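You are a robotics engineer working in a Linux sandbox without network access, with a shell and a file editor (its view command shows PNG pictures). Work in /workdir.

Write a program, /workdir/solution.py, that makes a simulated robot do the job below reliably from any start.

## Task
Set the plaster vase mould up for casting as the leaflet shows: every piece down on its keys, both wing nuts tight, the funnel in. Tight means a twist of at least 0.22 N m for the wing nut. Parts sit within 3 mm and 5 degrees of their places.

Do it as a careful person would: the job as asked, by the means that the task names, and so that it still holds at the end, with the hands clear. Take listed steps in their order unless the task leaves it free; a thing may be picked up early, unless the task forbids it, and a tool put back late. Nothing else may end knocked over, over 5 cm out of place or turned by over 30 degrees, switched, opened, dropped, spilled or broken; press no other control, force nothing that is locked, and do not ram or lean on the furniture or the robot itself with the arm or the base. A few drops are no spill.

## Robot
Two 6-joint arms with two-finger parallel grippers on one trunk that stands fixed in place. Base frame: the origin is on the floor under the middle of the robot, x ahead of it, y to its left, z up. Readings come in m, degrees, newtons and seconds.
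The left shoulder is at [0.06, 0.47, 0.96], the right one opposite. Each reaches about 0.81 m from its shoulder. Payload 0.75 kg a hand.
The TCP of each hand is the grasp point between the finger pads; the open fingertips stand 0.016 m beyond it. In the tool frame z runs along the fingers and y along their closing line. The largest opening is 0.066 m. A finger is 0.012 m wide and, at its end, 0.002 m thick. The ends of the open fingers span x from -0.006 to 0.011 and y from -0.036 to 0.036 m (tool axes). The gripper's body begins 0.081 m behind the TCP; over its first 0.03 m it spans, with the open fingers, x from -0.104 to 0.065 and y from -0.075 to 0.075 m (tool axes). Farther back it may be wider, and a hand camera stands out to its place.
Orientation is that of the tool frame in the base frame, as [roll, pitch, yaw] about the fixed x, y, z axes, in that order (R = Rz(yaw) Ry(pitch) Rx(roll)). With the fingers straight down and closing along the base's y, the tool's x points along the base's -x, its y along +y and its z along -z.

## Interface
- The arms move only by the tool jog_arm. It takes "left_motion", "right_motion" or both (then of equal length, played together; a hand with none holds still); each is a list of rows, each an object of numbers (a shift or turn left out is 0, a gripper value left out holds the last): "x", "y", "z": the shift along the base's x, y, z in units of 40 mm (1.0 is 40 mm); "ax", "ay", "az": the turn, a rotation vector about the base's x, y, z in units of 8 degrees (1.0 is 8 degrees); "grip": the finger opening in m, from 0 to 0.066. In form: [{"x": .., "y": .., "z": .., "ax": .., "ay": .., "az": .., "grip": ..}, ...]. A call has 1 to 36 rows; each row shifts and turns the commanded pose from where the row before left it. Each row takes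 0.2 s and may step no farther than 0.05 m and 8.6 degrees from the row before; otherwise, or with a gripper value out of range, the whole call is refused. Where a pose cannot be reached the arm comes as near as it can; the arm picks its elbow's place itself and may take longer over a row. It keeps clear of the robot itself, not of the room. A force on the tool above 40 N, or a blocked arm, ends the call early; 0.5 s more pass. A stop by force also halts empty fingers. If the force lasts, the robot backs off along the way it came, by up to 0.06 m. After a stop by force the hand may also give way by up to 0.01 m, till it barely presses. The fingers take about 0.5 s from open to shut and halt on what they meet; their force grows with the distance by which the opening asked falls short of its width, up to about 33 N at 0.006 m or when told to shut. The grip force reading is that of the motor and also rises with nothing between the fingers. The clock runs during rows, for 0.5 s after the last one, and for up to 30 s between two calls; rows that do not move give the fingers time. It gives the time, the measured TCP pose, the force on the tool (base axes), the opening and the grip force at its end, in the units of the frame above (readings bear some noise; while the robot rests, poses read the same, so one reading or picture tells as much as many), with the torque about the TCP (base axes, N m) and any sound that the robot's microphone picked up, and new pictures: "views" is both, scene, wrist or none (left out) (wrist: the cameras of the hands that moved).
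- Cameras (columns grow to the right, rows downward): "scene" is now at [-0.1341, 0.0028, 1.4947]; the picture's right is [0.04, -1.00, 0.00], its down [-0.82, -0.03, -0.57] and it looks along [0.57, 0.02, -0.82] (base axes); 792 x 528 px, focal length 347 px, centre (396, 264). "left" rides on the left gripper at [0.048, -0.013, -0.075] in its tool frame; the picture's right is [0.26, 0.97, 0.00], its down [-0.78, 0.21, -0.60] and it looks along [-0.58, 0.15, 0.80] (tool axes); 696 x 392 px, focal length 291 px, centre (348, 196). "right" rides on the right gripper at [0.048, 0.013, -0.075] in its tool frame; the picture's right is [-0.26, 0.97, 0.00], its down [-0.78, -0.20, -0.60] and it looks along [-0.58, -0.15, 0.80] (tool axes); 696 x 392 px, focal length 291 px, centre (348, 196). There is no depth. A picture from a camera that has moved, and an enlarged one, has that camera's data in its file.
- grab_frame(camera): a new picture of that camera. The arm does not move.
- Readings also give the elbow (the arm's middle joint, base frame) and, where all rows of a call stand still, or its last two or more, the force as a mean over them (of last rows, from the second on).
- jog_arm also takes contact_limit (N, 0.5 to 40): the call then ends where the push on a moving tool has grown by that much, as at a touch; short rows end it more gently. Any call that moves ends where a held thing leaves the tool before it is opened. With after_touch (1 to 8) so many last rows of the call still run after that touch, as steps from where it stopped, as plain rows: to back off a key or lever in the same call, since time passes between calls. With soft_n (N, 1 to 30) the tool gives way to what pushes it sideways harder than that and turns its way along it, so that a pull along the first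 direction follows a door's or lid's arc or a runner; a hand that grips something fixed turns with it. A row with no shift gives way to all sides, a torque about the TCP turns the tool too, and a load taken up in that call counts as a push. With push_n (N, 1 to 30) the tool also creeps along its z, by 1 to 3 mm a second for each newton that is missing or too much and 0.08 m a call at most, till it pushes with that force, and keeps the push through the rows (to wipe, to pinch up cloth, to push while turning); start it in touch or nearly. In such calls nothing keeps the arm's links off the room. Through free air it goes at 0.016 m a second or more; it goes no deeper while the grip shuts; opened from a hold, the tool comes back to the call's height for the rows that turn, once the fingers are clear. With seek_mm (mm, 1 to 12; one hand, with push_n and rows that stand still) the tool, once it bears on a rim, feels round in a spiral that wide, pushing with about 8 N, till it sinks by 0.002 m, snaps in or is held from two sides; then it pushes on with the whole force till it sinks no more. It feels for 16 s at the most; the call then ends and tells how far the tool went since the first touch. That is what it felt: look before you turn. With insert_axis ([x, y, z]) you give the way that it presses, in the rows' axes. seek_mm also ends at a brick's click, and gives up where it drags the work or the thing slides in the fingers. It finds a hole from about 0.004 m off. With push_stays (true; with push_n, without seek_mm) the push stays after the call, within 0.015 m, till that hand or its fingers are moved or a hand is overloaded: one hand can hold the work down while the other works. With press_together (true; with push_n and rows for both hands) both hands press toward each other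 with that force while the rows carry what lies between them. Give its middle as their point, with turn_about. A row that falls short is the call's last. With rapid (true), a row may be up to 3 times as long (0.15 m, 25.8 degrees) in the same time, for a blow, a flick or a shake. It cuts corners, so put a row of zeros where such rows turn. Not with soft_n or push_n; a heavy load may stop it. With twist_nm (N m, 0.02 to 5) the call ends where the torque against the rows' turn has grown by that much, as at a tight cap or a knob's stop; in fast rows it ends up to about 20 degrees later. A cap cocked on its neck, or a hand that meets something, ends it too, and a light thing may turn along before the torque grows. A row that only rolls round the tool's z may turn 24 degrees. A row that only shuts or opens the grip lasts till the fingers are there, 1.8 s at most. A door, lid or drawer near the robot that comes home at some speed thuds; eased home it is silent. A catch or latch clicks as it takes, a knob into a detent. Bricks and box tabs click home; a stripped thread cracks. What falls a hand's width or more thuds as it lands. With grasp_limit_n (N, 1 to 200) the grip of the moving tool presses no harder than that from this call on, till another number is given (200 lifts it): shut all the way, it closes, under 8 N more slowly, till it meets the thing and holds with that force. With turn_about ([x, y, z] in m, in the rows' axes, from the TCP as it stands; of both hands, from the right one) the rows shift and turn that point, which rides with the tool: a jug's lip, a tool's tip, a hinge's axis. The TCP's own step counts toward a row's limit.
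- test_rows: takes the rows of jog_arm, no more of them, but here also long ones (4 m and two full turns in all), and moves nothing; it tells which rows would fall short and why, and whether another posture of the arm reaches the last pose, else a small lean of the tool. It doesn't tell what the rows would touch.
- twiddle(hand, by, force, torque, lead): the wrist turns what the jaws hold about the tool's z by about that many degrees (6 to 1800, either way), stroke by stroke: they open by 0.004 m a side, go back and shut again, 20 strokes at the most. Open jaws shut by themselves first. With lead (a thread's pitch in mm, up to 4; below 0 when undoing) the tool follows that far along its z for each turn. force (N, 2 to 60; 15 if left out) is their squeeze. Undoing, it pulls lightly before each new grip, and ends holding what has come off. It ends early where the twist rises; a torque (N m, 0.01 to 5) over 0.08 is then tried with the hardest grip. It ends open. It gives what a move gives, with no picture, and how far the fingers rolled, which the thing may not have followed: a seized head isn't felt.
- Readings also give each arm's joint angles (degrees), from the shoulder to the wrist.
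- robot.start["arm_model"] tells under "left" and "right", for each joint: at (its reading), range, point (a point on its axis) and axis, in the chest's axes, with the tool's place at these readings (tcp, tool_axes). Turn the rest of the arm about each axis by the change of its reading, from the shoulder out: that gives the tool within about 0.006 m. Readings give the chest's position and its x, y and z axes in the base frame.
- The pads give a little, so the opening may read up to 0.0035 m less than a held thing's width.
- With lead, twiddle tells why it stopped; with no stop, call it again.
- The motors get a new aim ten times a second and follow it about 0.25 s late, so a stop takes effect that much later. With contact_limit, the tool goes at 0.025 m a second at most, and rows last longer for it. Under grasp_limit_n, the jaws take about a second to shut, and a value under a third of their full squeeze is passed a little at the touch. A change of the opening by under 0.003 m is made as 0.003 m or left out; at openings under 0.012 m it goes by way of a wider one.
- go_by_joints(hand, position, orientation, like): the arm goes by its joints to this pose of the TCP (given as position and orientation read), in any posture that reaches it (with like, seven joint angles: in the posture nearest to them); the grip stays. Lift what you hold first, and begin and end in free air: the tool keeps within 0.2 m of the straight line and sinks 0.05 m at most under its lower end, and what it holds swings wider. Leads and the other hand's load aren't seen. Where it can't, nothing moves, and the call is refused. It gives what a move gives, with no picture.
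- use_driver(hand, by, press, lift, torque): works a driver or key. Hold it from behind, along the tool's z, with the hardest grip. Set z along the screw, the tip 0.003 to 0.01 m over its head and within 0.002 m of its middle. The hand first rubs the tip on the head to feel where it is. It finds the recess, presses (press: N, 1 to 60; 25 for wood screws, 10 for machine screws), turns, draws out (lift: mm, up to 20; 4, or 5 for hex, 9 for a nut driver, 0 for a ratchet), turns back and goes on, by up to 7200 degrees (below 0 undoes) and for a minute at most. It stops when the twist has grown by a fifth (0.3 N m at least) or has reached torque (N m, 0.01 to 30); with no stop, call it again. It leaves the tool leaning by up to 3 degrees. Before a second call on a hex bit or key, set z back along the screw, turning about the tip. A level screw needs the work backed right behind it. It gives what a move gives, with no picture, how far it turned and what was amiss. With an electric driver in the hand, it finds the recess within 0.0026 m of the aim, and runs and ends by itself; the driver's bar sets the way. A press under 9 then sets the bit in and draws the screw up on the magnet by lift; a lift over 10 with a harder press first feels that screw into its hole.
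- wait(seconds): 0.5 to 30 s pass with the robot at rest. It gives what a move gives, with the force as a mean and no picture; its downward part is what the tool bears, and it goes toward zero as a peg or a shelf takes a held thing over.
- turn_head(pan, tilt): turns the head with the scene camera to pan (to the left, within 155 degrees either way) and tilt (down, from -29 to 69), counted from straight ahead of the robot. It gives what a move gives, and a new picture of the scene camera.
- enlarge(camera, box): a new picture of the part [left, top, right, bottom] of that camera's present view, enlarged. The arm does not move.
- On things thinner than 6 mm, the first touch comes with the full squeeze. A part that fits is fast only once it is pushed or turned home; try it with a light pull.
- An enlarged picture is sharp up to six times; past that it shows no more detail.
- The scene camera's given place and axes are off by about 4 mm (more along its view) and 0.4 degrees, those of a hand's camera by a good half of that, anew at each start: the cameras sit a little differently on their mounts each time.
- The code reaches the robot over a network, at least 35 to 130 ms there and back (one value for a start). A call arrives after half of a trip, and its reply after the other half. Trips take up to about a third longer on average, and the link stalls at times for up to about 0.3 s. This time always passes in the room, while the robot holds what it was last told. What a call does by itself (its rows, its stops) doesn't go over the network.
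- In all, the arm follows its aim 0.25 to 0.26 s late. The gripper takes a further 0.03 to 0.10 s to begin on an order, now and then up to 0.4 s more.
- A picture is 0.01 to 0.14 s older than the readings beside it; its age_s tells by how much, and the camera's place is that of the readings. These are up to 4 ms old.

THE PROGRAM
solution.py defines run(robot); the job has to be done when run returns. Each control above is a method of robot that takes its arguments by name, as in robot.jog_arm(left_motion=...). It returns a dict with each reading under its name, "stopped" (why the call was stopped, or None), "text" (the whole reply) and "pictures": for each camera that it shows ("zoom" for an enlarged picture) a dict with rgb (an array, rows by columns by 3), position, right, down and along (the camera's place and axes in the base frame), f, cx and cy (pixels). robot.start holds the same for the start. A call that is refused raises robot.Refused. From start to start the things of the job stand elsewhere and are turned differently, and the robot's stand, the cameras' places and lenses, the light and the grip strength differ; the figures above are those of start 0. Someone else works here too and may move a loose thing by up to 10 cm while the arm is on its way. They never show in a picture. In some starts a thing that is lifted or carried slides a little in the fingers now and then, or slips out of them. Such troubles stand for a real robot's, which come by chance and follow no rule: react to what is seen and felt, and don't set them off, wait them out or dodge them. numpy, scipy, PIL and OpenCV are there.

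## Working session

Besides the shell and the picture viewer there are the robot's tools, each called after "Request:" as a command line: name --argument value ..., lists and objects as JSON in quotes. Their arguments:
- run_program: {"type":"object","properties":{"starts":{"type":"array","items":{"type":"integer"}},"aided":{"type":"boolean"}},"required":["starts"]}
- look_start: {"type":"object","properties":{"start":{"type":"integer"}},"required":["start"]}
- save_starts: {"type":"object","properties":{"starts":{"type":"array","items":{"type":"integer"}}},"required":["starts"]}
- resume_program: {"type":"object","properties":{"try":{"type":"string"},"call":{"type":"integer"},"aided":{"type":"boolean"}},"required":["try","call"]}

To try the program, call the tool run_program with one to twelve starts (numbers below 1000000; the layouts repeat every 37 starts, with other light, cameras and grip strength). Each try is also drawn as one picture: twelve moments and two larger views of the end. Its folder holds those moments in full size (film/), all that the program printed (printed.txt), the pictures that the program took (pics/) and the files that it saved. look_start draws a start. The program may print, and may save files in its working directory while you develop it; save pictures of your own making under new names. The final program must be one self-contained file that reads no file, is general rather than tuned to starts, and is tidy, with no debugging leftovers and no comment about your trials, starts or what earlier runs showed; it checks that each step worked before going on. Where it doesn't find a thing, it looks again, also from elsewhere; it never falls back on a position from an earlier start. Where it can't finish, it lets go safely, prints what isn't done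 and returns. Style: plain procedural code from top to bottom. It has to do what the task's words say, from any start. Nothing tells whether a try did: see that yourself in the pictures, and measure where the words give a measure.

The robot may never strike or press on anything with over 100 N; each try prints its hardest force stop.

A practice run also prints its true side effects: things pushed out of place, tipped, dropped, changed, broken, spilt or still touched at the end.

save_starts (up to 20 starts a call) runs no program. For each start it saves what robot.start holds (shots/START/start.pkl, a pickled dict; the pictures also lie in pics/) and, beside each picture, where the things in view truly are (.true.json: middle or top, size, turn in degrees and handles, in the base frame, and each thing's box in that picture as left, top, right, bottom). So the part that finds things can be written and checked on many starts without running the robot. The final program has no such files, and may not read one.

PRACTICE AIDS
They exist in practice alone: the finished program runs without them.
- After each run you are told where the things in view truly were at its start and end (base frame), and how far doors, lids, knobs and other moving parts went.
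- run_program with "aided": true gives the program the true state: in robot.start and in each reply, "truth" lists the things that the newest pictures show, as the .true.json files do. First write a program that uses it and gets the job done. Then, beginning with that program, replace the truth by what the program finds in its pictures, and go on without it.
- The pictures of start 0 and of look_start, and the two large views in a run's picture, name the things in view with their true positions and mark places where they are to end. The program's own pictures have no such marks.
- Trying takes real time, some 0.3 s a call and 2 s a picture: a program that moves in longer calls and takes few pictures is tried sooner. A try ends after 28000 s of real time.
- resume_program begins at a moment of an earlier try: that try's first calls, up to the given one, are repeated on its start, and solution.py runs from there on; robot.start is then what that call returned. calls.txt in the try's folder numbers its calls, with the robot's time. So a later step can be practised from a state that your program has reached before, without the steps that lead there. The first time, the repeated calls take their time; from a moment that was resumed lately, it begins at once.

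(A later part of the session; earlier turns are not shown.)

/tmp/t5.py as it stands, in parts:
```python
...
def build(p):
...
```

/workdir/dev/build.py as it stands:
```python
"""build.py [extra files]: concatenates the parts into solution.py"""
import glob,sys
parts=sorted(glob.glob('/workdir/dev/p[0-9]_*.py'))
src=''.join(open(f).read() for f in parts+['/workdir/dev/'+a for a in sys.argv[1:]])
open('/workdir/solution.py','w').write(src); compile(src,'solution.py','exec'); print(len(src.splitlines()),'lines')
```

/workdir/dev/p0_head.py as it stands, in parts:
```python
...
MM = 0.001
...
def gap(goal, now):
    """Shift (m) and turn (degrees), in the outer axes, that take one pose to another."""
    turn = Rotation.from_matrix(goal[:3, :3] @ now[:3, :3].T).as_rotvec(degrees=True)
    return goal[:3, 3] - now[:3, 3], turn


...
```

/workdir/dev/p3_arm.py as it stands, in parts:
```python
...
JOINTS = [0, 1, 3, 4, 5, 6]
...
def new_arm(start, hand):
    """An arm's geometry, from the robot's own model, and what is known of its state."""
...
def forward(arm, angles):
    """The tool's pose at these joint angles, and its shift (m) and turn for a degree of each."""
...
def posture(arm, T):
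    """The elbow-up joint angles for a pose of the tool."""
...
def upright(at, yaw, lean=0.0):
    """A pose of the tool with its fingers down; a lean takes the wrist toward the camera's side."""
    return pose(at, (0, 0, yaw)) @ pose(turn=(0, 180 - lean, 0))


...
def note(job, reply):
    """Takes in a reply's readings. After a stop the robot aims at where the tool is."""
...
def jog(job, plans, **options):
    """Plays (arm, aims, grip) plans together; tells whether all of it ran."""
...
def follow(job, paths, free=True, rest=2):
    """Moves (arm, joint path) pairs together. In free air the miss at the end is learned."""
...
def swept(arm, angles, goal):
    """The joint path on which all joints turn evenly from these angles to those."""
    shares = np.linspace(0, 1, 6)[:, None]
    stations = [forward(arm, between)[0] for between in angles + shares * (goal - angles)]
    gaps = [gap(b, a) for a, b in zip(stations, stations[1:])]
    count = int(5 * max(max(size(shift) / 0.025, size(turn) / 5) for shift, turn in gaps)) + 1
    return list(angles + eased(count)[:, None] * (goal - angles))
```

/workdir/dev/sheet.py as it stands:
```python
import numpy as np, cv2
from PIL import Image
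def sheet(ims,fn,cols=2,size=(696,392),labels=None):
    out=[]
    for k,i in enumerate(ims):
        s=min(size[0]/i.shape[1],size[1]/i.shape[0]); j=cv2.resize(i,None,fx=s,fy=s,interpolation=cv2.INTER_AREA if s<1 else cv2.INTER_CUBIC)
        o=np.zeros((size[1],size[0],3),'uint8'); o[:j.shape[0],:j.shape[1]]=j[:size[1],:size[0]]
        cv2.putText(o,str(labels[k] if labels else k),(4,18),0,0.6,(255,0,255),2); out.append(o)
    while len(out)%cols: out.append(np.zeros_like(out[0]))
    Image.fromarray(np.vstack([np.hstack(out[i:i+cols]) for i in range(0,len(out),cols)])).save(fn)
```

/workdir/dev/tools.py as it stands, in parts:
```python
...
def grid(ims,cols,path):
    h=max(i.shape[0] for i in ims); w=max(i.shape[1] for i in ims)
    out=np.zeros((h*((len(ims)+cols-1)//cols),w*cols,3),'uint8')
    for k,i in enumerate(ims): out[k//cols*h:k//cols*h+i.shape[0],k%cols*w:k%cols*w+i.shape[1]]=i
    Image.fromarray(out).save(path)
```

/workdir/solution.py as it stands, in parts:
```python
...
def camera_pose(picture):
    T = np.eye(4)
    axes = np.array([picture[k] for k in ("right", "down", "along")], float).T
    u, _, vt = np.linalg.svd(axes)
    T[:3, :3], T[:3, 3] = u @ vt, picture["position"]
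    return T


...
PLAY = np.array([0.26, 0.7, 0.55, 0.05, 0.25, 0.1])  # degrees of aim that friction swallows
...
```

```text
start 11: the program ran to its end; ended at 121 s after 69 calls; force stops 0; side effects: none; picture: runs/006_start11/film.png
truly, at the start (base frame, m): mould clamp base middle [0.526, 0.096, 0.834], turned -90.0 degrees; white mould foot middle [0.389, 0.427, 0.772], turned -94.0 degrees; blue mould half middle [0.487, 0.276, 0.781], turned -90.0 degrees; blue mould half middle [0.588, 0.376, 0.781], turned 0.0 degrees; pink mould half middle [0.587, 0.276, 0.781], turned 90.0 degrees; pink mould half middle [0.488, 0.376, 0.781], turned 0.0 degrees; yellow mould top middle [0.349, -0.223, 0.768], turned -66.0 degrees; wooden clamp bar middle [0.386, 0.097, 0.766], turned -90.0 degrees; green slip funnel middle [0.467, -0.077, 0.786], turned 134.0 degrees; wing nut middle [0.538, -0.183, 0.77], turned -179.0 degrees; wing nut middle [0.466, -0.215, 0.77], turned 170.0 degrees; mould ware board middle [0.486, 0.096, 0.763], turned -90.0 degrees
truly, at the end (base frame, m): mould clamp base middle [0.526, 0.096, 0.834], turned -90.0 degrees; white mould foot middle [0.389, 0.427, 0.772], turned -94.0 degrees; blue mould half middle [0.487, 0.276, 0.781], turned -90.0 degrees; blue mould half middle [0.588, 0.376, 0.781], turned 0.0 degrees; pink mould half middle [0.587, 0.276, 0.781], turned 90.0 degrees; pink mould half middle [0.488, 0.376, 0.781], turned 0.0 degrees; yellow mould top middle [0.349, -0.223, 0.768], turned -66.0 degrees; wooden clamp bar middle [0.386, 0.097, 0.766], turned -90.0 degrees; green slip funnel middle [0.467, -0.077, 0.786], turned 134.0 degrees; wing nut middle [0.538, -0.183, 0.77], turned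 -179.0 degrees; wing nut middle [0.466, -0.215, 0.77], turned 170.0 degrees
 0.05] miss [-0.3  -0.28  0.27  0.14  0.01  0.01]
   1 0 [ 0.6 -1.5  4.4] [ 0.2 -0.1 -0.3] want [-0.13  2.6  -4.55 -0.31  3.68 -0.49] miss [ 0.17  0.43  0.05 -0.04 -0.26 -0.16]
   1 1 [-1.1  0.8 -1.9] [-0.   0.1 -0. ] want [ 0.17  0.43  0.05 -0.04 -0.26 -0.16] miss [-0.12  0.04 -0.44 -0.06  0.34 -0.16]
   2 0 [ 2.2 -0.8 -4.9] [-0.3  0.1 -0. ] want [-1.15 -2.19  3.56  0.41 -4.06 -0.54] miss [ 0.18 -0.53  0.03  0.12  0.24  0.16]
   2 1 [-0.5  0.9  1.2] [-0.2  0.1  0.3] want [ 0.18 -0.53  0.03  0.12  0.24  0.16] miss [-0.12 -0.38  0.92  0.06 -0.72  0.16]
   3 0 [-0.4  1.6 -1.8] [ 0.4 -0.   0.2] want [ 0.94 -0.97  1.79 -0.4  -0.34  1.2 ] miss [-0.04  0.11 -0.54 -0.25  0.76  0.12]
   3 1 [ 1.7 -1.6  2.6] [ 0.1 -0.1 -0.5] want [-0.04  0.11 -0.54 -0.25  0.76  0.12] miss [ 0.24  0.18  0.18  0.03 -0.19 -0.27]
   4 0 [-1.1  0.9  5.6] [-0.  -0.5  0.4] want [ 0.06  0.39 -0.67  0.59  0.61 -0.28] miss [-0.28  0.21  0.68  0.37 -0.62  0.17]
   4 1 [ 0.9 -1.6 -2.1] [-0.1  0.1 -0.1] want [-0.28  0.21  0.68  0.37 -0.62  0.17] miss [ 0.19  0.03 -0.46 -0.01  0.23  0.11]
creep [-0.   -0.16  0.29  0.07 -0.21  0.  ]
right far [ 0.5 -0.6  2.4] [ 0.2 -0.4 -0.5] [ 0.12 -0.92 -0.27  0.27 -0.01 -0.21]
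   0 0 [-0.6  1.3  0.7] [-0.   0.2  0.5] want [ 0.09  0.51 -0.21  0.07  0.2  -0.45] miss [-0.15 -0.08  0.28 -0.14 -0.38  0.42]
   0 1 [-0.3 -0.7 -0.2] [ 0.1 -0.  -0.6] want [-0.15 -0.08  0.28 -0.14 -0.38  0.42] miss [ 0.11  0.15 -0.26 -0.1   0.23 -0.44]
   1 0 [ 0.4 -0.8 -1.5] [-0.   0.1  0.3] want [-0.92  0.27  0.3   1.32  0.09 -1.95] miss [ 0.18 -0.21 -0.04 -0.08  0.11  0.51]
   1 1 [0.2 0.9 1.4] [ 0.  -0.2 -0.2] want [ 0.18 -0.21 -0.04 -0.08  0.11  0.51] miss [-0.12  0.13  0.12  0.06 -0.09 -0.37]
   2 0 [-0.7 -0.4 -0. ] [0.2 0.2 0.3] want [ 3.41  0.98 -1.66 -3.87  0.61  3.57] miss [ 0.12  0.11 -0.16 -0.3   0.03  0.56]
   2 1 [-0.5  1.4 -0.5] [-0.1 -0.1 -0.1] want [ 0.12  0.11 -0.16 -0.3   0.03  0.56] miss [-0.29 -0.13  0.08  0.18  0.04 -0.5 ]
   3 0 [ 2.1 -1.8  0.7] [ 0.  -0.3  0.3] want [-2.96 -1.1   1.3   2.85 -0.44 -3.41] miss [ 0.32  0.13 -0.03  0.19  0.2   0.51]
   3 1 [-1.5  0.5  0.7] [-0.2  0.2 -0.2] want [ 0.32  0.13 -0.03  0.19  0.2   0.51] miss [-0.2   0.05  0.08 -0.   -0.42 -0.42]
   4 0 [ 0.4  0.6 -0.7] [-0.  -0.1 -0.1] want [ 0.12  0.26 -0.22 -0.46 -0.24  0.36] miss [-0.07 -0.15  0.07  0.05  0.14 -0.2 ]
   4 1 [-1.3 -2.1 -0.5] [-0.   0.2  0.1] want [-0.07 -0.15  0.07  0.05  0.14 -0.2 ] miss [ 0.18  0.24 -0.46 -0.09  0.09  0.32]
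creep [ 0.03 -0.01 -0.18 -0.01  0.1   0.03]
```

```bash
cd /workdir; head -12 runs/006_start0/printed.txt | cut -c1-220; cat > /tmp/sv.py <<'E'
exec(open('/workdir/dev/tools.py').read())
rows=[]
for s in range(12):
    L=pickle.load(open(f'/workdir/runs/006_start{s}/servo.pkl','rb'))
    for k in range(1,len(L)):
        if k%10==0: continue
        n,b,t,a,bias=L[k]; _,b0,t0,a0,bias0=L[k-1]
        rows.append((k%2,t+bias-t0-bias0,a-b,t-b,a-t-bias))
again=np.array([r[0] for r in rows]); dc,dq,want,off=(np.array([r[i] for r in rows]) for i in(1,2,3,4))
for j in range(6):
    m=(again==1)&(np.abs(want[:,j])>.03)
    A=np.c_[dc[m,j],np.sign(want[m,j])]; c=np.linalg.lstsq(A,dq[m,j],rcond=None)[0]
    print(j,'small: dq=%.2f dc + %.2f sign'%tuple(c),'res',np.std(dq[m,j]-A@c).round(3),end=' | ')
    m=(again==0)&(np.abs(want[:,j])>.5)
    A=np.c_[np.sign(want[m,j]),np.ones(m.sum()),want[m,j]]; c=np.linalg.lstsq(A,off[m,j],rcond=None)[0]
    print('large: q-cmd=%.2f sign + %.2f + %.3f want'%tuple(c),'res',np.std(off[m,j]-A@c).round(3))
E
python3 /tmp/sv.py
```

```text
left model gap [array([ 0.0001, -0.0003,  0.    ]), array([ 0.0363, -0.0059, -0.0326])] 0.6058675494018388 0.1997300678415746
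park [array([-0.0006,  0.0006,  0.0042]), array([-0.7002, -0.0988, -0.2006])] [ 0.56  0.32  0.39 -0.56 -0.59  0.8 ]
gbj [array([-0.0008,  0.0007, -0.0001]), array([-0.2998,  0.2003, -0.0995])] [-0.41 -0.04  0.06  0.32  0.16 -0.58] 5.4 time_s: 5.4|left_position: [0.2992, 0.4507, 0.9999]|left_orientation: [-179.7, -0.2, 179.9]|left_ft_f
right model gap [array([-0.0001,  0.    ,  0.    ]), array([ 0.0269,  0.0573, -0.0234])] 0.605847835537568 0.19972746431074517
park [array([-0.0019, -0.0013,  0.0042]), array([ 0.6003,  0.0984, -0.3005])] [ 0.62  0.42  0.31 -0.49 -0.77  0.48]
gbj [array([-0.0007, -0.0004,  0.0001]), array([0.2995, 0.3005, 0.1992])] [-0.35  0.04 -0.05  0.33  0.29 -0.61] 11.4 time_s: 11.4|left_position: [0.2989, 0.4501, 0.9985]|left_orientation: [180.0, -0.5, -180.0]|left_ft_fo
left far [ -2.    1.1 -13. ] [ 1.1  1.  -0.2] [-0.06 -0.66 -0.79 -0.02  0.26  0.09]
   0 0 [ 1.3  1.5 -4.6] [0.4 0.3 0.2] want [-0.07 -0.83 -0.98 -0.02  0.33  0.12] miss [ 0.19 -0.42 -0.12  0.04  0.04 -0.01]
   0 1 [-0.6 -1.1 -1.4] [ 0.   0.1 -0.1] want [ 0.19 -0.42 -0.12  0.04  0.04 -0.01] miss [-0.1  -0.2   0.1  -0.08  0.04 -0.  ]
   1 0 [ 0.6  0.3 -3.3] [0.4 0.5 0.3] want [-0.23 -0.73  0.7  -0.13 -0.37 -1.57] miss [ 0.09 -0.72  0.69 -0.07 -0.58 -0.24]
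   1 1 [-0.9 -1.4  0. ] [-0.2 -0.1 -0.4] want [ 0.09 -0.72  0.69 -0.07 -0.58 -0.24] miss [-0.15  0.13 -0.22 -0.04  0.34  0.21]
   2 0 [0.7 2.6 5.7] [-0.3 -0.3  0.3] want [-0.03  0.73 -1.74  0.54  1.21  1.4 ] miss [ 0.21  0.89 -0.52  0.07  0.07 -0.09]
0 small: dq=1.71 dc + 0.12 sign res 0.102 | large: q-cmd=0.20 sign + -0.01 + -0.067 want res 0.094
1 small: dq=0.96 dc + 0.07 sign res 0.242 | large: q-cmd=-0.07 sign + 1.08 + -0.053 want res 0.321
2 small: dq=1.53 dc + 0.14 sign res 0.356 | large: q-cmd=0.13 sign + 0.47 + -0.021 want res 0.332
3 small: dq=1.48 dc + -0.01 sign res 0.112 | large: q-cmd=-0.03 sign + -0.02 + -0.031 want res 0.105
4 small: dq=1.81 dc + 0.02 sign res 0.255 | large: q-cmd=0.10 sign + 0.03 + 0.006 want res 0.233
5 small: dq=1.73 dc + 0.02 sign res 0.157 | large: q-cmd=0.02 sign + -0.02 + -0.030 want res 0.157
```

```bash
cd /workdir/dev; cat > x_id.py <<'E'


def run(robot):
    import pickle
    job=SimpleNamespace(robot=robot,arms=[new_arm(robot.start,h) for h in('left','right')])
    note(job,robot.start); log=[]
    arm=job.arms[1]; follow(job,[(arm,swept(arm,arm.angles,posture(arm,upright((0.3,0.45*arm.side,1.0),0))))])
    arm=job.arms[0]; T=upright((.40,.08,.96),-90); q=posture(arm,T)
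    follow(job,[(arm,swept(arm,arm.angles,q))])
    note(job,robot.go_by_joints(hand=arm.name,position=T[:3,3].tolist(),orientation=Rotation.from_matrix(T[:3,:3]).as_euler('xyz',degrees=True).tolist()))
    arm.aim=T
    def step(tag,*dqs):
        nonlocal q
        aims=[]
        for dq in dqs: q=q+dq; aims.append(forward(arm,q)[0])
        jog(job,[(arm,aims,None)]); log.append((tag,q,arm.angles,job.reply['time_s'],job.reply['left_joint angles'],job.reply['left_ft_force']))
    def wait(tag,s):
        note(job,robot.wait(seconds=s)); log.append((tag,q,arm.angles,job.reply['time_s'],job.reply['left_joint angles'],job.reply['left_ft_force']))
    E=np.eye(6); wait('start',.5); wait('start',3)
    for j,d in((0,.1),(1,.25),(2,.25),(4,.15),(5,.15)):
        for k in [1]*8+[-1]*16+[1]*8: step(f'stair{j}',E[j]*d*k)
        for k in(8,-8):
            step(f'big{j}',E[j]*d*k); wait(f'big{j}',.5); wait(f'big{j}',1); wait(f'big{j}',4)
        for k in(2,4,6,-2,-4,-6): step(f'pulse{j}',E[j]*d*k,0*q,0*q,-E[j]*d*k)
        step(f'null{j}',0*q); step(f'null{j}',0*q,0*q,0*q,0*q)
    pickle.dump(log,open('id.pkl','wb'))
E
python3 build.py x_id.py
```

```text
609 lines
```

Request:
run_program --starts '[0]' --aided true

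```text
start 0: the program ran to its end; ended at 274 s after 245 calls; force stops 0; side effects: none; picture: runs/007_start0/film.png
truly, at the start (base frame, m): mould clamp base middle [0.53, 0.08, 0.834], turned -90.0 degrees; white mould foot middle [0.39, 0.28, 0.772], turned -90.0 degrees; blue mould half middle [0.49, 0.26, 0.781], turned -90.0 degrees; blue mould half middle [0.59, 0.36, 0.781], turned 0.0 degrees; pink mould half middle [0.59, 0.26, 0.781], turned 90.0 degrees; pink mould half middle [0.49, 0.36, 0.781], turned 0.0 degrees; yellow mould top middle [0.377, -0.235, 0.768], turned -159.0 degrees; wooden clamp bar middle [0.336, 0.045, 0.766], turned -101.0 degrees; green slip funnel middle [0.578, -0.129, 0.786], turned -4.0 degrees; wing nut middle [0.598, -0.072, 0.77], turned 29.0 degrees; wing nut middle [0.337, -0.111, 0.77], turned -37.0 degrees; mould ware board middle [0.49, 0.08, 0.763], turned -90.0 degrees; mould leaflet middle [0.759, 0.063, 0.883], turned -90.0 degrees
truly, at the end (base frame, m): mould clamp base middle [0.53, 0.08, 0.834], turned -90.0 degrees; white mould foot middle [0.39, 0.28, 0.772], turned -90.0 degrees; blue mould half middle [0.49, 0.26, 0.781], turned -90.0 degrees; blue mould half middle [0.59, 0.36, 0.781], turned 0.0 degrees; pink mould half middle [0.59, 0.26, 0.781], turned 90.0 degrees; pink mould half middle [0.49, 0.36, 0.781], turned 0.0 degrees; yellow mould top middle [0.377, -0.235, 0.768], turned -159.0 degrees; wooden clamp bar middle [0.336, 0.045, 0.766], turned -101.0 degrees; green slip funnel middle [0.578, -0.129, 0.786], turned -4.0 degrees; wing nut middle [0.598, -0.072, 0.77], turned 29.0 degrees; wing nut middle [0.337, -0.111, 0.77], turned -37.0 degrees; mould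 ware board middle [0.49, 0.08, 0.763], turned -90.0 degrees; mould leaflet middle [0.759, 0.063, 0.883], turned -90.0 degrees
```

```bash
cd /workdir; cat > /tmp/id.py <<'E'
exec(open('/workdir/dev/tools.py').read())
L=pickle.load(open('/workdir/runs/007_start0/id.pkl','rb')); q0=L[0][1]
print('start',[ (l[2]-q0).round(2) for l in L[:2]])
for j in(0,1,2,4,5):
    print('joint',j)
    for tag in('stair','big','pulse','null'):
        M=[l for l in L if l[0]==f'{tag}{j}']
        print(' ',tag,' '.join('%.2f:%.2f'%(l[1][j]-q0[j],l[2][j]-q0[j]) for l in M))
    M=[l for l in L if l[0]==f'stair{j}']; print('  others ptp',np.ptp([l[2] for l in M],axis=0).round(2))
E
python3 /tmp/id.py
```

```text
start [array([-0.3 ,  0.91, -0.11,  0.36,  0.31, -0.21]), array([-0.25,  0.88,  0.1 ,  0.29,  0.2 , -0.16])]
joint 0
  stair 0.10:-0.20 0.20:-0.05 0.30:0.07 0.40:0.23 0.50:0.26 0.60:0.35 0.70:0.49 0.80:0.66 0.70:0.66 0.60:0.66 0.50:0.65 0.40:0.58 0.30:0.48 0.20:0.37 0.10:0.37 0.00:0.21 -0.10:0.14 -0.20:0.02 -0.30:-0.09 -0.40:-0.26 -0.50:-0.28 -0.60:-0.47 -0.70:-0.50 -0.80:-0.64 -0.70:-0.66 -0.60:-0.66 -0.50:-0.66 -0.40:-0.66 -0.30:-0.49 -0.20:-0.44 -0.10:-0.27 0.00:-0.21
  big 0.80:0.70 0.80:0.71 0.80:0.74 0.80:0.74 0.00:0.15 0.00:0.10 0.00:0.10 0.00:0.10
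  pulse 0.00:0.10 0.00:0.25 0.00:0.25 0.00:-0.11 0.00:-0.16 0.00:-0.16
  null 0.00:-0.16 0.00:-0.15
  others ptp [1.32 0.2  0.5  0.21 0.35 0.27]
joint 1
  stair 0.25:0.98 0.50:0.93 0.75:0.95 1.00:1.42 1.25:1.56 1.50:1.77 1.75:1.94 2.00:2.59 1.75:2.62 1.50:2.61 1.25:2.61 1.00:2.58 0.75:2.64 0.50:2.63 0.25:2.52 0.00:2.19 -0.25:1.98 -0.50:1.34 -0.75:1.34 -1.00:1.30 -1.25:0.80 -1.50:0.78 -1.75:0.56 -2.00:0.17 -1.75:0.15 -1.50:0.15 -1.25:0.19 -1.00:0.15 -0.75:0.15 -0.50:0.14 -0.25:0.14 0.00:0.10
  big 2.00:2.16 2.00:2.15 2.00:2.19 2.00:2.38 0.00:2.40 0.00:2.41 0.00:2.25 0.00:2.14
  pulse 0.00:2.05 0.00:2.00 0.00:2.05 0.00:1.58 0.00:0.78 0.00:0.60
  null 0.00:0.60 0.00:0.62
  others ptp [0.07 2.53 0.43 0.14 0.57 0.24]
joint 2
  stair 0.25:0.49 0.50:0.67 0.75:0.85 1.00:1.03 1.25:1.35 1.50:1.69 1.75:1.85 2.00:2.29 1.75:2.26 1.50:1.92 1.25:1.92 1.00:1.60 0.75:1.47 0.50:1.49 0.25:1.00 0.00:0.95 -0.25:0.35 -0.50:0.40 -0.75:0.13 -1.00:-0.21 -1.25:-0.28 -1.50:-1.10 -1.75:-1.31 -2.00:-1.37 -1.75:-1.49 -1.50:-1.12 -1.25:-1.00 -1.00:-0.83 -0.75:-0.70 -0.50:-0.14 -0.25:-0.23 0.00:0.29
  big 2.00:2.11 2.00:2.28 2.00:2.24 2.00:2.40 0.00:0.91 0.00:0.90 0.00:0.87 0.00:0.71
  pulse 0.00:0.72 0.00:1.10 0.00:0.65 0.00:0.39 0.00:-0.24 0.00:0.28
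  null 0.00:0.29 0.00:0.32
  others ptp [0.08 0.21 3.78 0.15 0.57 0.1 ]
joint 4
  stair 0.15:-0.10 0.30:0.07 0.45:0.15 0.60:0.12 0.75:0.37 0.90:0.47 1.05:0.68 1.20:0.94 1.05:0.94 0.90:1.27 0.75:1.28 0.60:0.63 0.45:0.63 0.30:0.63 0.15:0.67 0.00:0.16 -0.15:-0.02 -0.30:-0.05 -0.45:-0.08 -0.60:-0.04 -0.75:-0.43 -0.90:-0.45 -1.05:-0.59 -1.20:-0.71 -1.05:-0.80 -0.90:-0.79 -0.75:-0.81 -0.60:-1.06 -0.45:-1.07 -0.30:-0.21 -0.15:-0.38 0.00:-0.39
  big 1.20:0.70 1.20:0.65 1.20:0.75 1.20:0.77 0.00:0.42 0.00:0.43 0.00:0.41 0.00:0.29
  pulse 0.00:0.41 0.00:0.43 0.00:0.49 0.00:-0.23 0.00:0.30 0.00:-0.51
  null 0.00:-0.54 0.00:-0.38
  others ptp [0.04 0.15 0.67 0.23 2.35 0.08]
joint 5
  stair 0.15:0.12 0.30:0.12 0.45:0.37 0.60:0.37 0.75:0.40 0.90:0.77 1.05:0.76 1.20:0.76 1.05:0.79 0.90:0.89 0.75:0.89 0.60:0.89 0.45:0.42 0.30:0.42 0.15:0.41 0.00:0.11 -0.15:0.12 -0.30:0.12 -0.45:-0.19 -0.60:-0.19 -0.75:-0.46 -0.90:-0.45 -1.05:-0.76 -1.20:-0.76 -1.05:-0.76 -0.90:-0.75 -0.75:-0.75 -0.60:-0.75 -0.45:-0.26 -0.30:-0.26 -0.15:-0.26 0.00:-0.26
  big 1.20:1.23 1.20:1.33 1.20:1.27 1.20:1.28 0.00:0.58 0.00:0.58 0.00:0.58 0.00:0.60
  pulse 0.00:0.50 0.00:0.50 0.00:0.31 0.00:0.09 0.00:-0.21 0.00:-0.22
  null 0.00:-0.22 0.00:-0.22
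  others ptp [0.08 0.15 0.18 0.11 0.73 1.65]
```

```bash
cd /workdir; cat > /tmp/id.py <<'E'
exec(open('/workdir/dev/tools.py').read())
L=pickle.load(open('/workdir/runs/007_start0/id.pkl','rb')); q0=L[0][1]; print(q0)
for j in(4,5,2):
    M=[l for l in L if l[0]==f'stair{j}'][:18]
    print('cmd ',' '.join('%5.2f'%(l[1][j]-q0[j]) for l in M))
    for i in {4:(1,2,4),5:(5,),2:(2,4)}[j]:
        print(f'ik{i} ',' '.join('%5.2f'%(l[2][i]-q0[i]) for l in M))
        print(f'rd{i} ',' '.join('%5.2f'%(l[4][JOINTS[i]]-q0[i]) for l in M))
    print('t   ',' '.join('%5.2f'%d for d in np.diff([l[3] for l in M])))
E
python3 /tmp/id.py
```

```text
[ 48.9288  34.2012  58.6324  -0.0265  87.2003 -41.1199]
cmd   0.15  0.30  0.45  0.60  0.75  0.90  1.05  1.20  1.05  0.90  0.75  0.60  0.45  0.30  0.15  0.00 -0.15 -0.30
ik1   0.84  0.82  0.86  0.85  0.85  0.80  0.93  0.85  0.85  0.93  0.95  0.80  0.80  0.80  0.85  0.90  0.87  0.91
rd1   0.80  0.80  0.80  0.90  0.80  0.90  0.90  0.80  0.90  0.90  0.90  0.90  0.90  0.90  0.90  0.90  0.90  0.90
ik2   0.32  0.39  0.33  0.38  0.33  0.43  0.23  0.41  0.41  0.15  0.11  0.33  0.33  0.33  0.24  0.21  0.28  0.27
rd2   0.37  0.37  0.37  0.37  0.37  0.37  0.37  0.37  0.37  0.27  0.27  0.27  0.27  0.27  0.27  0.27  0.27  0.27
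ik4  -0.10  0.07  0.15  0.12  0.37  0.47  0.68  0.94  0.94  1.27  1.28  0.63  0.63  0.63  0.67  0.16 -0.02 -0.05
rd4  -0.10  0.10  0.10  0.20  0.30  0.50  0.50  0.90  0.90  1.20  1.20  0.70  0.70  0.70  0.60  0.10 -0.00 -0.10
t     0.80  0.70  0.80  0.80  0.80  0.70  0.80  0.80  0.90  0.70  0.80  0.80  0.80  0.70  0.80  0.80  0.80
cmd   0.15  0.30  0.45  0.60  0.75  0.90  1.05  1.20  1.05  0.90  0.75  0.60  0.45  0.30  0.15  0.00 -0.15 -0.30
ik5   0.12  0.12  0.37  0.37  0.40  0.77  0.76  0.76  0.79  0.89  0.89  0.89  0.42  0.42  0.41  0.11  0.12  0.12
rd5   0.02  0.02  0.42  0.42  0.42  0.82  0.82  0.82  0.82  0.92  0.92  0.92  0.42  0.42  0.42  0.12  0.12  0.12
t     0.80  0.70  0.80  0.80  0.70  0.80  0.80  0.80  0.80  0.70  0.80  0.90  0.80  0.70  0.80  0.80  0.80
cmd   0.25  0.50  0.75  1.00  1.25  1.50  1.75  2.00  1.75  1.50  1.25  1.00  0.75  0.50  0.25  0.00 -0.25 -0.50
ik2   0.49  0.67  0.85  1.03  1.35  1.69  1.85  2.29  2.26  1.92  1.92  1.60  1.47  1.49  1.00  0.95  0.35  0.40
rd2   0.57  0.67  0.87  1.07  1.47  1.77  1.97  2.27  2.27  2.07  1.87  1.67  1.47  1.47  1.07  1.07  0.37  0.37
ik4   0.11 -0.01  0.07  0.01 -0.00 -0.17 -0.07 -0.22 -0.16  0.33  0.15  0.24  0.17  0.06 -0.10 -0.07  0.16  0.06
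rd4  -0.00 -0.00 -0.00 -0.00 -0.10 -0.20 -0.20 -0.20 -0.20  0.20  0.20  0.20  0.10  0.10 -0.10 -0.10  0.20  0.10
t     0.80  0.70  0.80  0.80  0.80  0.70  0.80  0.80  0.80  0.80  0.70  0.90  0.80  0.80  0.80  0.70  0.80
```

```bash
cd /workdir/dev; cat > x_id.py <<'E'


def run(robot):
    import pickle
    job=SimpleNamespace(robot=robot,arms=[new_arm(robot.start,h) for h in('left','right')])
    note(job,robot.start); log=[]
    arm=job.arms[1]; follow(job,[(arm,swept(arm,arm.angles,posture(arm,upright((0.3,0.45*arm.side,1.0),0))))])
    arm=job.arms[0]; T=upright((.38,.10,.96),-90); q0=posture(arm,T)
    follow(job,[(arm,swept(arm,arm.angles,q0))])
    note(job,robot.go_by_joints(hand=arm.name,position=T[:3,3].tolist(),orientation=Rotation.from_matrix(T[:3,:3]).as_euler('xyz',degrees=True).tolist()))
    arm.aim=T
    def go(tag,qs):
        jog(job,[(arm,[forward(arm,q)[0] for q in qs],None)]); log.append((tag,qs[-1],arm.angles,job.reply['time_s'],job.reply['left_joint angles'],arm.read,forward(arm,qs[-1])[0]))
    def wait(tag,s):
        note(job,robot.wait(seconds=s)); log.append((tag,log[-1][1],arm.angles,job.reply['time_s'],job.reply['left_joint angles'],arm.read,log[-1][6]))
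    back=np.array([.8,-3,-1.5,1,1.5,1.5])
    for name,n,hold in(('fast',2,0),('mid',6,0),('slow',20,0),('midhold',6,6)):
        for k in range(10):
            go('back',[q0+back*s for s in(.5,1,1)])
            go(name,[q0+back*s for s in np.linspace(1,0,n+1)[1:]]+[q0]*hold)
    for k in range(10):
        go('one',[q0+back*s for s in[.5,1,1,1]+list(np.linspace(1,0,7)[1:])]); wait('onewait',3)
    for k in range(12):
        q=q0+np.array([1,1,1,1,1,1])*.05*k
        go('ramp',[q+back*s for s in[.5,1,1,1]+list(np.linspace(1,0,7)[1:])])
    for k in range(10): go('null',[q])
    for k in range(5): go('null10',[q]*10)
    for k in range(10):
        go('gauss',[q0+back*.7*(-1)**i*(1-i/12) for i in range(12) for _ in range(2)]+[q0])
    pickle.dump(log,open('id.pkl','wb'))
E
python3 build.py x_id.py
cat > /tmp/id.py <<'E'
exec(open('/workdir/dev/tools.py').read())
L=pickle.load(open(sorted(glob.glob('/workdir/runs/*/id.pkl'))[-1],'rb'))
for tag in dict.fromkeys(l[0] for l in L):
    M=[l for l in L if l[0]==tag]
    d=np.array([l[2]-l[1] for l in M]); p=np.array([l[5][:3,3]-l[6][:3,3] for l in M])/MM
    print('%8s'%tag,'q-cmd',d.mean(0).round(2),'sd',d.std(0).round(2),'pos',p.mean(0).round(1),'sd',p.std(0).round(2))
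for tag in('mid','null'): print(tag,np.array([l[2]-l[1] for l in L if l[0]==tag]).T.round(2))
E
```

```text
613 lines
```

Request:
run_program --starts '[0]' --aided true

```text
start 0: the program ran to its end; ended at 331 s after 140 calls; force stops 0; side effects: none; picture: runs/008_start0/film.png
truly, at the start (base frame, m): mould clamp base middle [0.53, 0.08, 0.834], turned -90.0 degrees; white mould foot middle [0.39, 0.28, 0.772], turned -90.0 degrees; blue mould half middle [0.49, 0.26, 0.781], turned -90.0 degrees; blue mould half middle [0.59, 0.36, 0.781], turned 0.0 degrees; pink mould half middle [0.59, 0.26, 0.781], turned 90.0 degrees; pink mould half middle [0.49, 0.36, 0.781], turned 0.0 degrees; yellow mould top middle [0.377, -0.235, 0.768], turned -159.0 degrees; wooden clamp bar middle [0.336, 0.045, 0.766], turned -101.0 degrees; green slip funnel middle [0.578, -0.129, 0.786], turned -4.0 degrees; wing nut middle [0.598, -0.072, 0.77], turned 29.0 degrees; wing nut middle [0.337, -0.111, 0.77], turned -37.0 degrees; mould ware board middle [0.49, 0.08, 0.763], turned -90.0 degrees; mould leaflet middle [0.759, 0.063, 0.883], turned -90.0 degrees
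truly, at the end (base frame, m): mould clamp base middle [0.53, 0.08, 0.834], turned -90.0 degrees; white mould foot middle [0.39, 0.28, 0.772], turned -90.0 degrees; blue mould half middle [0.49, 0.26, 0.781], turned -90.0 degrees; blue mould half middle [0.59, 0.36, 0.781], turned 0.0 degrees; pink mould half middle [0.59, 0.26, 0.781], turned 90.0 degrees; pink mould half middle [0.49, 0.36, 0.781], turned 0.0 degrees; yellow mould top middle [0.377, -0.235, 0.768], turned -159.0 degrees; wooden clamp bar middle [0.336, 0.045, 0.766], turned -101.0 degrees; green slip funnel middle [0.578, -0.129, 0.786], turned -4.0 degrees; wing nut middle [0.598, -0.072, 0.77], turned 29.0 degrees; wing nut middle [0.337, -0.111, 0.77], turned -37.0 degrees; mould ware board middle [0.49, 0.08, 0.763], turned -90.0 degrees; mould leaflet middle [0.759, 0.063, 0.883], turned -90.0 degrees
```

```bash
python3 /tmp/id.py
```

```text
    back q-cmd [-0.17  1.97  1.28 -0.12 -0.39 -0.35] sd [0.11 0.19 0.44 0.15 0.33 0.24] pos [ -0.4   3.4 -23.5] sd [0.53 0.96 2.93]
    fast q-cmd [0.17 0.3  0.02 0.15 0.18 0.18] sd [0.07 0.14 0.21 0.09 0.22 0.11] pos [-2.  -0.8 -2.7] sd [0.56 0.22 0.48]
     mid q-cmd [ 0.07  0.21  0.3   0.24 -0.04  0.07] sd [0.08 0.16 0.25 0.07 0.22 0.16] pos [-1.8 -0.1 -3.4] sd [0.36 0.56 0.48]
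    slow q-cmd [ 0.08  0.46  0.67  0.07 -0.41 -0.09] sd [0.05 0.21 0.09 0.08 0.07 0.19] pos [-1.6  0.5 -7.4] sd [0.25 0.29 1.6 ]
 midhold q-cmd [ 0.04  0.59  0.95  0.17 -0.53 -0.22] sd [0.06 0.12 0.21 0.06 0.18 0.13] pos [-2.1  1.1 -9.9] sd [0.47 0.39 0.6 ]
     one q-cmd [-0.05  0.36  1.42  0.25 -0.86 -0.4 ] sd [0.05 0.12 0.18 0.13 0.16 0.12] pos [ -2.3   2.  -10.5] sd [0.17 0.32 0.73]
 onewait q-cmd [-0.08  0.44  1.51  0.23 -0.92 -0.41] sd [0.05 0.08 0.15 0.12 0.14 0.14] pos [ -2.2   2.4 -11.6] sd [0.25 0.32 0.56]
    ramp q-cmd [-0.11  0.29  1.83  0.25 -1.29 -0.47] sd [0.05 0.09 0.17 0.11 0.16 0.14] pos [ -2.2   2.7 -11.9] sd [0.29 0.33 0.65]
    null q-cmd [-0.2   0.52  1.92  0.16 -1.32 -0.49] sd [0.01 0.03 0.07 0.01 0.05 0.01] pos [ -1.7   3.7 -14.2] sd [0.13 0.17 0.36]
  null10 q-cmd [-0.23  0.65  2.    0.13 -1.35 -0.51] sd [0.02 0.04 0.04 0.03 0.04 0.02] pos [ -1.6   4.2 -15.7] sd [0.05 0.19 0.34]
   gauss q-cmd [-0.27  1.06  2.42  0.15 -1.51 -0.58] sd [0.04 0.13 0.18 0.07 0.25 0.11] pos [ -2.2   5.2 -21.5] sd [0.72 0.45 1.04]
mid [[ 0.19  0.15 -0.06  0.13 -0.01  0.14  0.12  0.07  0.01 -0.02]
 [ 0.44  0.33  0.1   0.33  0.24  0.01  0.39  0.12  0.24 -0.08]
 [-0.11 -0.02  0.49  0.11  0.22  0.54  0.22  0.44  0.36  0.76]
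 [ 0.2   0.17  0.24  0.19  0.33  0.16  0.2   0.32  0.33  0.31]
 [ 0.36  0.1  -0.25  0.11  0.08 -0.28  0.08 -0.16 -0.06 -0.42]
 [ 0.27  0.13 -0.19  0.21 -0.05 -0.18  0.1   0.22  0.17  0.04]]
null [[-0.19 -0.2  -0.2  -0.21 -0.21 -0.2  -0.21 -0.2  -0.21 -0.21]
 [ 0.52  0.51  0.52  0.5   0.51  0.46  0.56  0.55  0.54  0.55]
 [ 1.81  1.85  1.87  1.91  1.93  2.05  1.89  1.93  1.97  1.98]
 [ 0.16  0.16  0.16  0.16  0.16  0.16  0.17  0.17  0.17  0.17]
 [-1.26 -1.29 -1.33 -1.35 -1.37 -1.44 -1.25 -1.28 -1.31 -1.32]
 [-0.47 -0.48 -0.48 -0.49 -0.49 -0.49 -0.49 -0.48 -0.49 -0.49]]
```

```bash
cat > /tmp/id2.py <<'E'
exec(open('/workdir/dev/tools.py').read())
L=pickle.load(open(sorted(glob.glob('/workdir/runs/*/id.pkl'))[-1],'rb'))
for tag in('fast','mid','slow','midhold','one','ramp','gauss'):
    M=[l for l in L if l[0]==tag]
    g=np.array([np.r_[gap(l[5],l[6])[0]/MM,gap(l[5],l[6])[1]] for l in M])
    print(tag); print(g[:,:3].T.round(1)); print(g[:,3:].T.round(2)) if tag in('slow','one') else 0
E
python3 /tmp/id2.py; sed -n 8,10p /workdir/runs/008_start0/calls.txt | cut -c1-400
```

```text
fast
[[-2.  -2.9 -1.9 -2.9 -1.2 -1.6 -1.2 -1.9 -1.9 -2.2]
 [-0.4 -0.8 -1.  -1.  -0.8 -1.1 -0.5 -0.7 -0.7 -0.5]
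 [-2.5 -2.1 -1.9 -2.8 -3.6 -3.1 -2.8 -3.1 -2.5 -2.4]]
mid
[[-2.3 -1.6 -1.  -1.9 -1.6 -2.2 -2.1 -2.1 -1.8 -1.8]
 [-0.9 -1.   0.7 -0.5  0.2 -0.2 -0.2 -0.1  0.2  0.7]
 [-3.2 -2.7 -3.4 -3.4 -3.2 -2.9 -4.5 -3.3 -3.9 -3.3]]
slow
[[ -1.8  -1.9  -2.   -1.3  -1.5  -1.5  -1.6  -1.3  -2.   -1.6]
 [  0.8  -0.    0.3   0.5   0.9   0.4   0.3   0.9   0.4   0.2]
 [ -5.2  -4.8  -6.6  -6.6  -7.4 -10.1  -7.2  -9.2  -8.3  -8.6]]
[[ 0.3  0.2  0.4  0.5  0.6  0.7  0.4  0.6  0.6  0.7]
 [ 0.4  0.3  0.5  0.5  0.5  0.8  0.6  0.7  0.5  0.5]
 [-0.2  0.  -0.1  0.   0.  -0.3 -0.2 -0.5 -0.2 -0.1]]
midhold
[[ -1.9  -2.2  -1.1  -2.6  -2.5  -2.6  -2.3  -1.7  -2.6  -1.9]
 [  0.4   0.8   1.3   0.9   0.7   1.    1.4   1.3   1.3   1.8]
 [ -9.2  -9.8 -10.5 -10.   -9.2 -10.   -9.1 -10.  -11.  -10.5]]
one
[[ -2.2  -2.1  -2.5  -2.4  -2.4  -2.3  -2.6  -2.6  -2.2  -2.2]
 [  1.9   1.3   2.    1.8   2.    2.5   2.    2.2   2.1   2.4]
 [-10.7 -10.2 -10.2  -9.6 -11.6  -9.6  -9.8 -11.8 -10.4 -10.7]]
[[ 0.7  0.5  0.6  0.5  0.6  0.5  0.4  0.5  0.4  0.6]
 [ 0.8  0.9  0.9  0.6  0.9  0.8  0.8  0.9  0.9  0.5]
 [-0.5 -0.2 -0.2 -0.2 -0.4 -0.2 -0.3 -0.5 -0.2 -0.5]]
ramp
[[ -1.7  -1.7  -2.5  -2.4  -2.3  -2.3  -2.3  -2.6  -1.8  -2.2  -2.3  -2. ]
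 [  2.1   3.1   2.2   2.4   2.7   3.    2.5   2.4   2.7   3.    2.8   3. ]
 [-10.7 -11.5 -11.1 -11.3 -11.4 -13.  -12.5 -12.4 -11.9 -12.5 -12.2 -12.1]]
gauss
[[ -1.5  -1.5  -2.3  -1.8  -2.9  -2.9  -1.1  -1.8  -3.   -3.2]
 [  5.2   4.8   5.    4.9   5.2   6.1   4.5   5.2   5.5   5.8]
 [-22.  -22.5 -21.4 -21.9 -20.2 -21.6 -21.9 -20.5 -23.1 -19.5]]
8 16.8 s jog_arm
9 17.8 s jog_arm
10 19.0 s jog_arm
```

```bash
cd /workdir; cat > /tmp/v.py <<'E'
exec(open('/workdir/dev/tools.py').read())
S=pickle.load(open('/workdir/runs/006_start7/survey.pkl','rb'))
grid([S['full']['rgb']]+[t['rgb'] for t in S['tiles']],2,'/tmp/v.png')
print([t['f'] for t in S['tiles']],S['full']['f'],S['full']['position'])
for s in range(12):
    T=json.load(open(f'/workdir/shots/{s}/pics/000_scene.true.json'))['things']
    L=[t for t in T if 'leaflet' in t['name']]; B=[t for t in T if 'board' in t['name']][0]
    if L: print(s,np.round(np.array(L[0]['centre'])-B['centre'],3),L[0]['yaw'],L[0]['size'])
E
python3 /tmp/v.py
```

```text
[1273.4, 1292.8, 1273.4] 321.6 [-0.1311 -0.      1.4986]
0 [ 0.269 -0.017  0.12 ] -90.0 [0.42, 0.193, 0.265]
3 [0.312 0.04  0.12 ] -90.0 [0.42, 0.193, 0.265]
6 [0.304 0.06  0.12 ] -92.0 [0.42, 0.193, 0.265]
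7 [0.285 0.    0.12 ] -93.0 [0.42, 0.193, 0.265]
9 [0.297 0.04  0.12 ] -94.0 [0.42, 0.193, 0.265]
10 [0.284 0.007 0.12 ] -88.0 [0.42, 0.193, 0.265]
```

View /tmp/v.png

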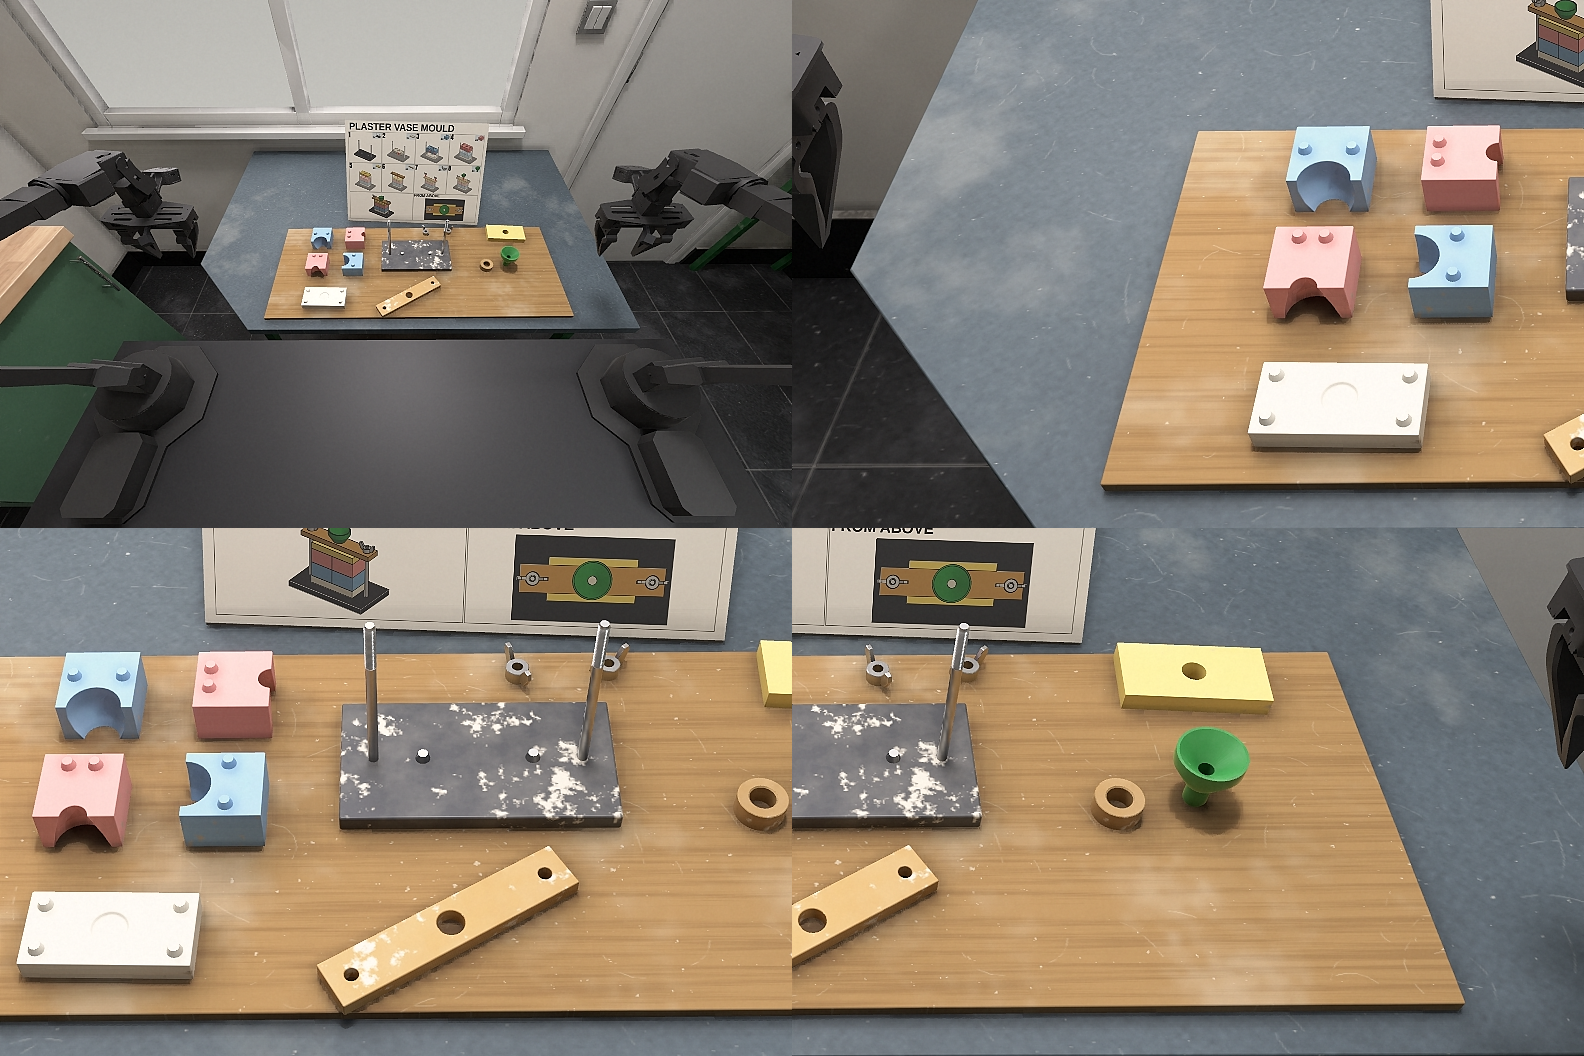

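```bash
cd /workdir
cat > /tmp/v.py <<'E'
exec(open('/workdir/dev/tools.py').read())
S=pickle.load(open('/workdir/runs/006_start7/survey.pkl','rb')); p=S['full']; C=camera_pose(p)
for (u,v),z in(((348,220),.75),((478,224),.75),((346,121),1.015),((489,122),1.015)):
    d=C[:3,:3]@[(u-p['cx'])/p['f'],(v-p['cy'])/p['f'],1]; print(C[:3,3]+d*(z-C[2,3])/d[2])
ims=[]
for s in(0,3,5,6,8,10):
    S=pickle.load(open(f'/workdir/runs/006_start{s}/survey.pkl','rb')); ims.append(cv2.resize(S['tiles'][1]['rgb'],None,fx=.66,fy=.66,interpolation=cv2.INTER_AREA))
grid(ims,3,'/tmp/v.png')
E
python3 /tmp/v.py
```

```text
[0.64   0.1593 0.75  ]
[ 0.6215 -0.2682  0.75  ]
[0.7796 0.1469 1.015 ]
[ 0.774  -0.2711  1.015 ]
```

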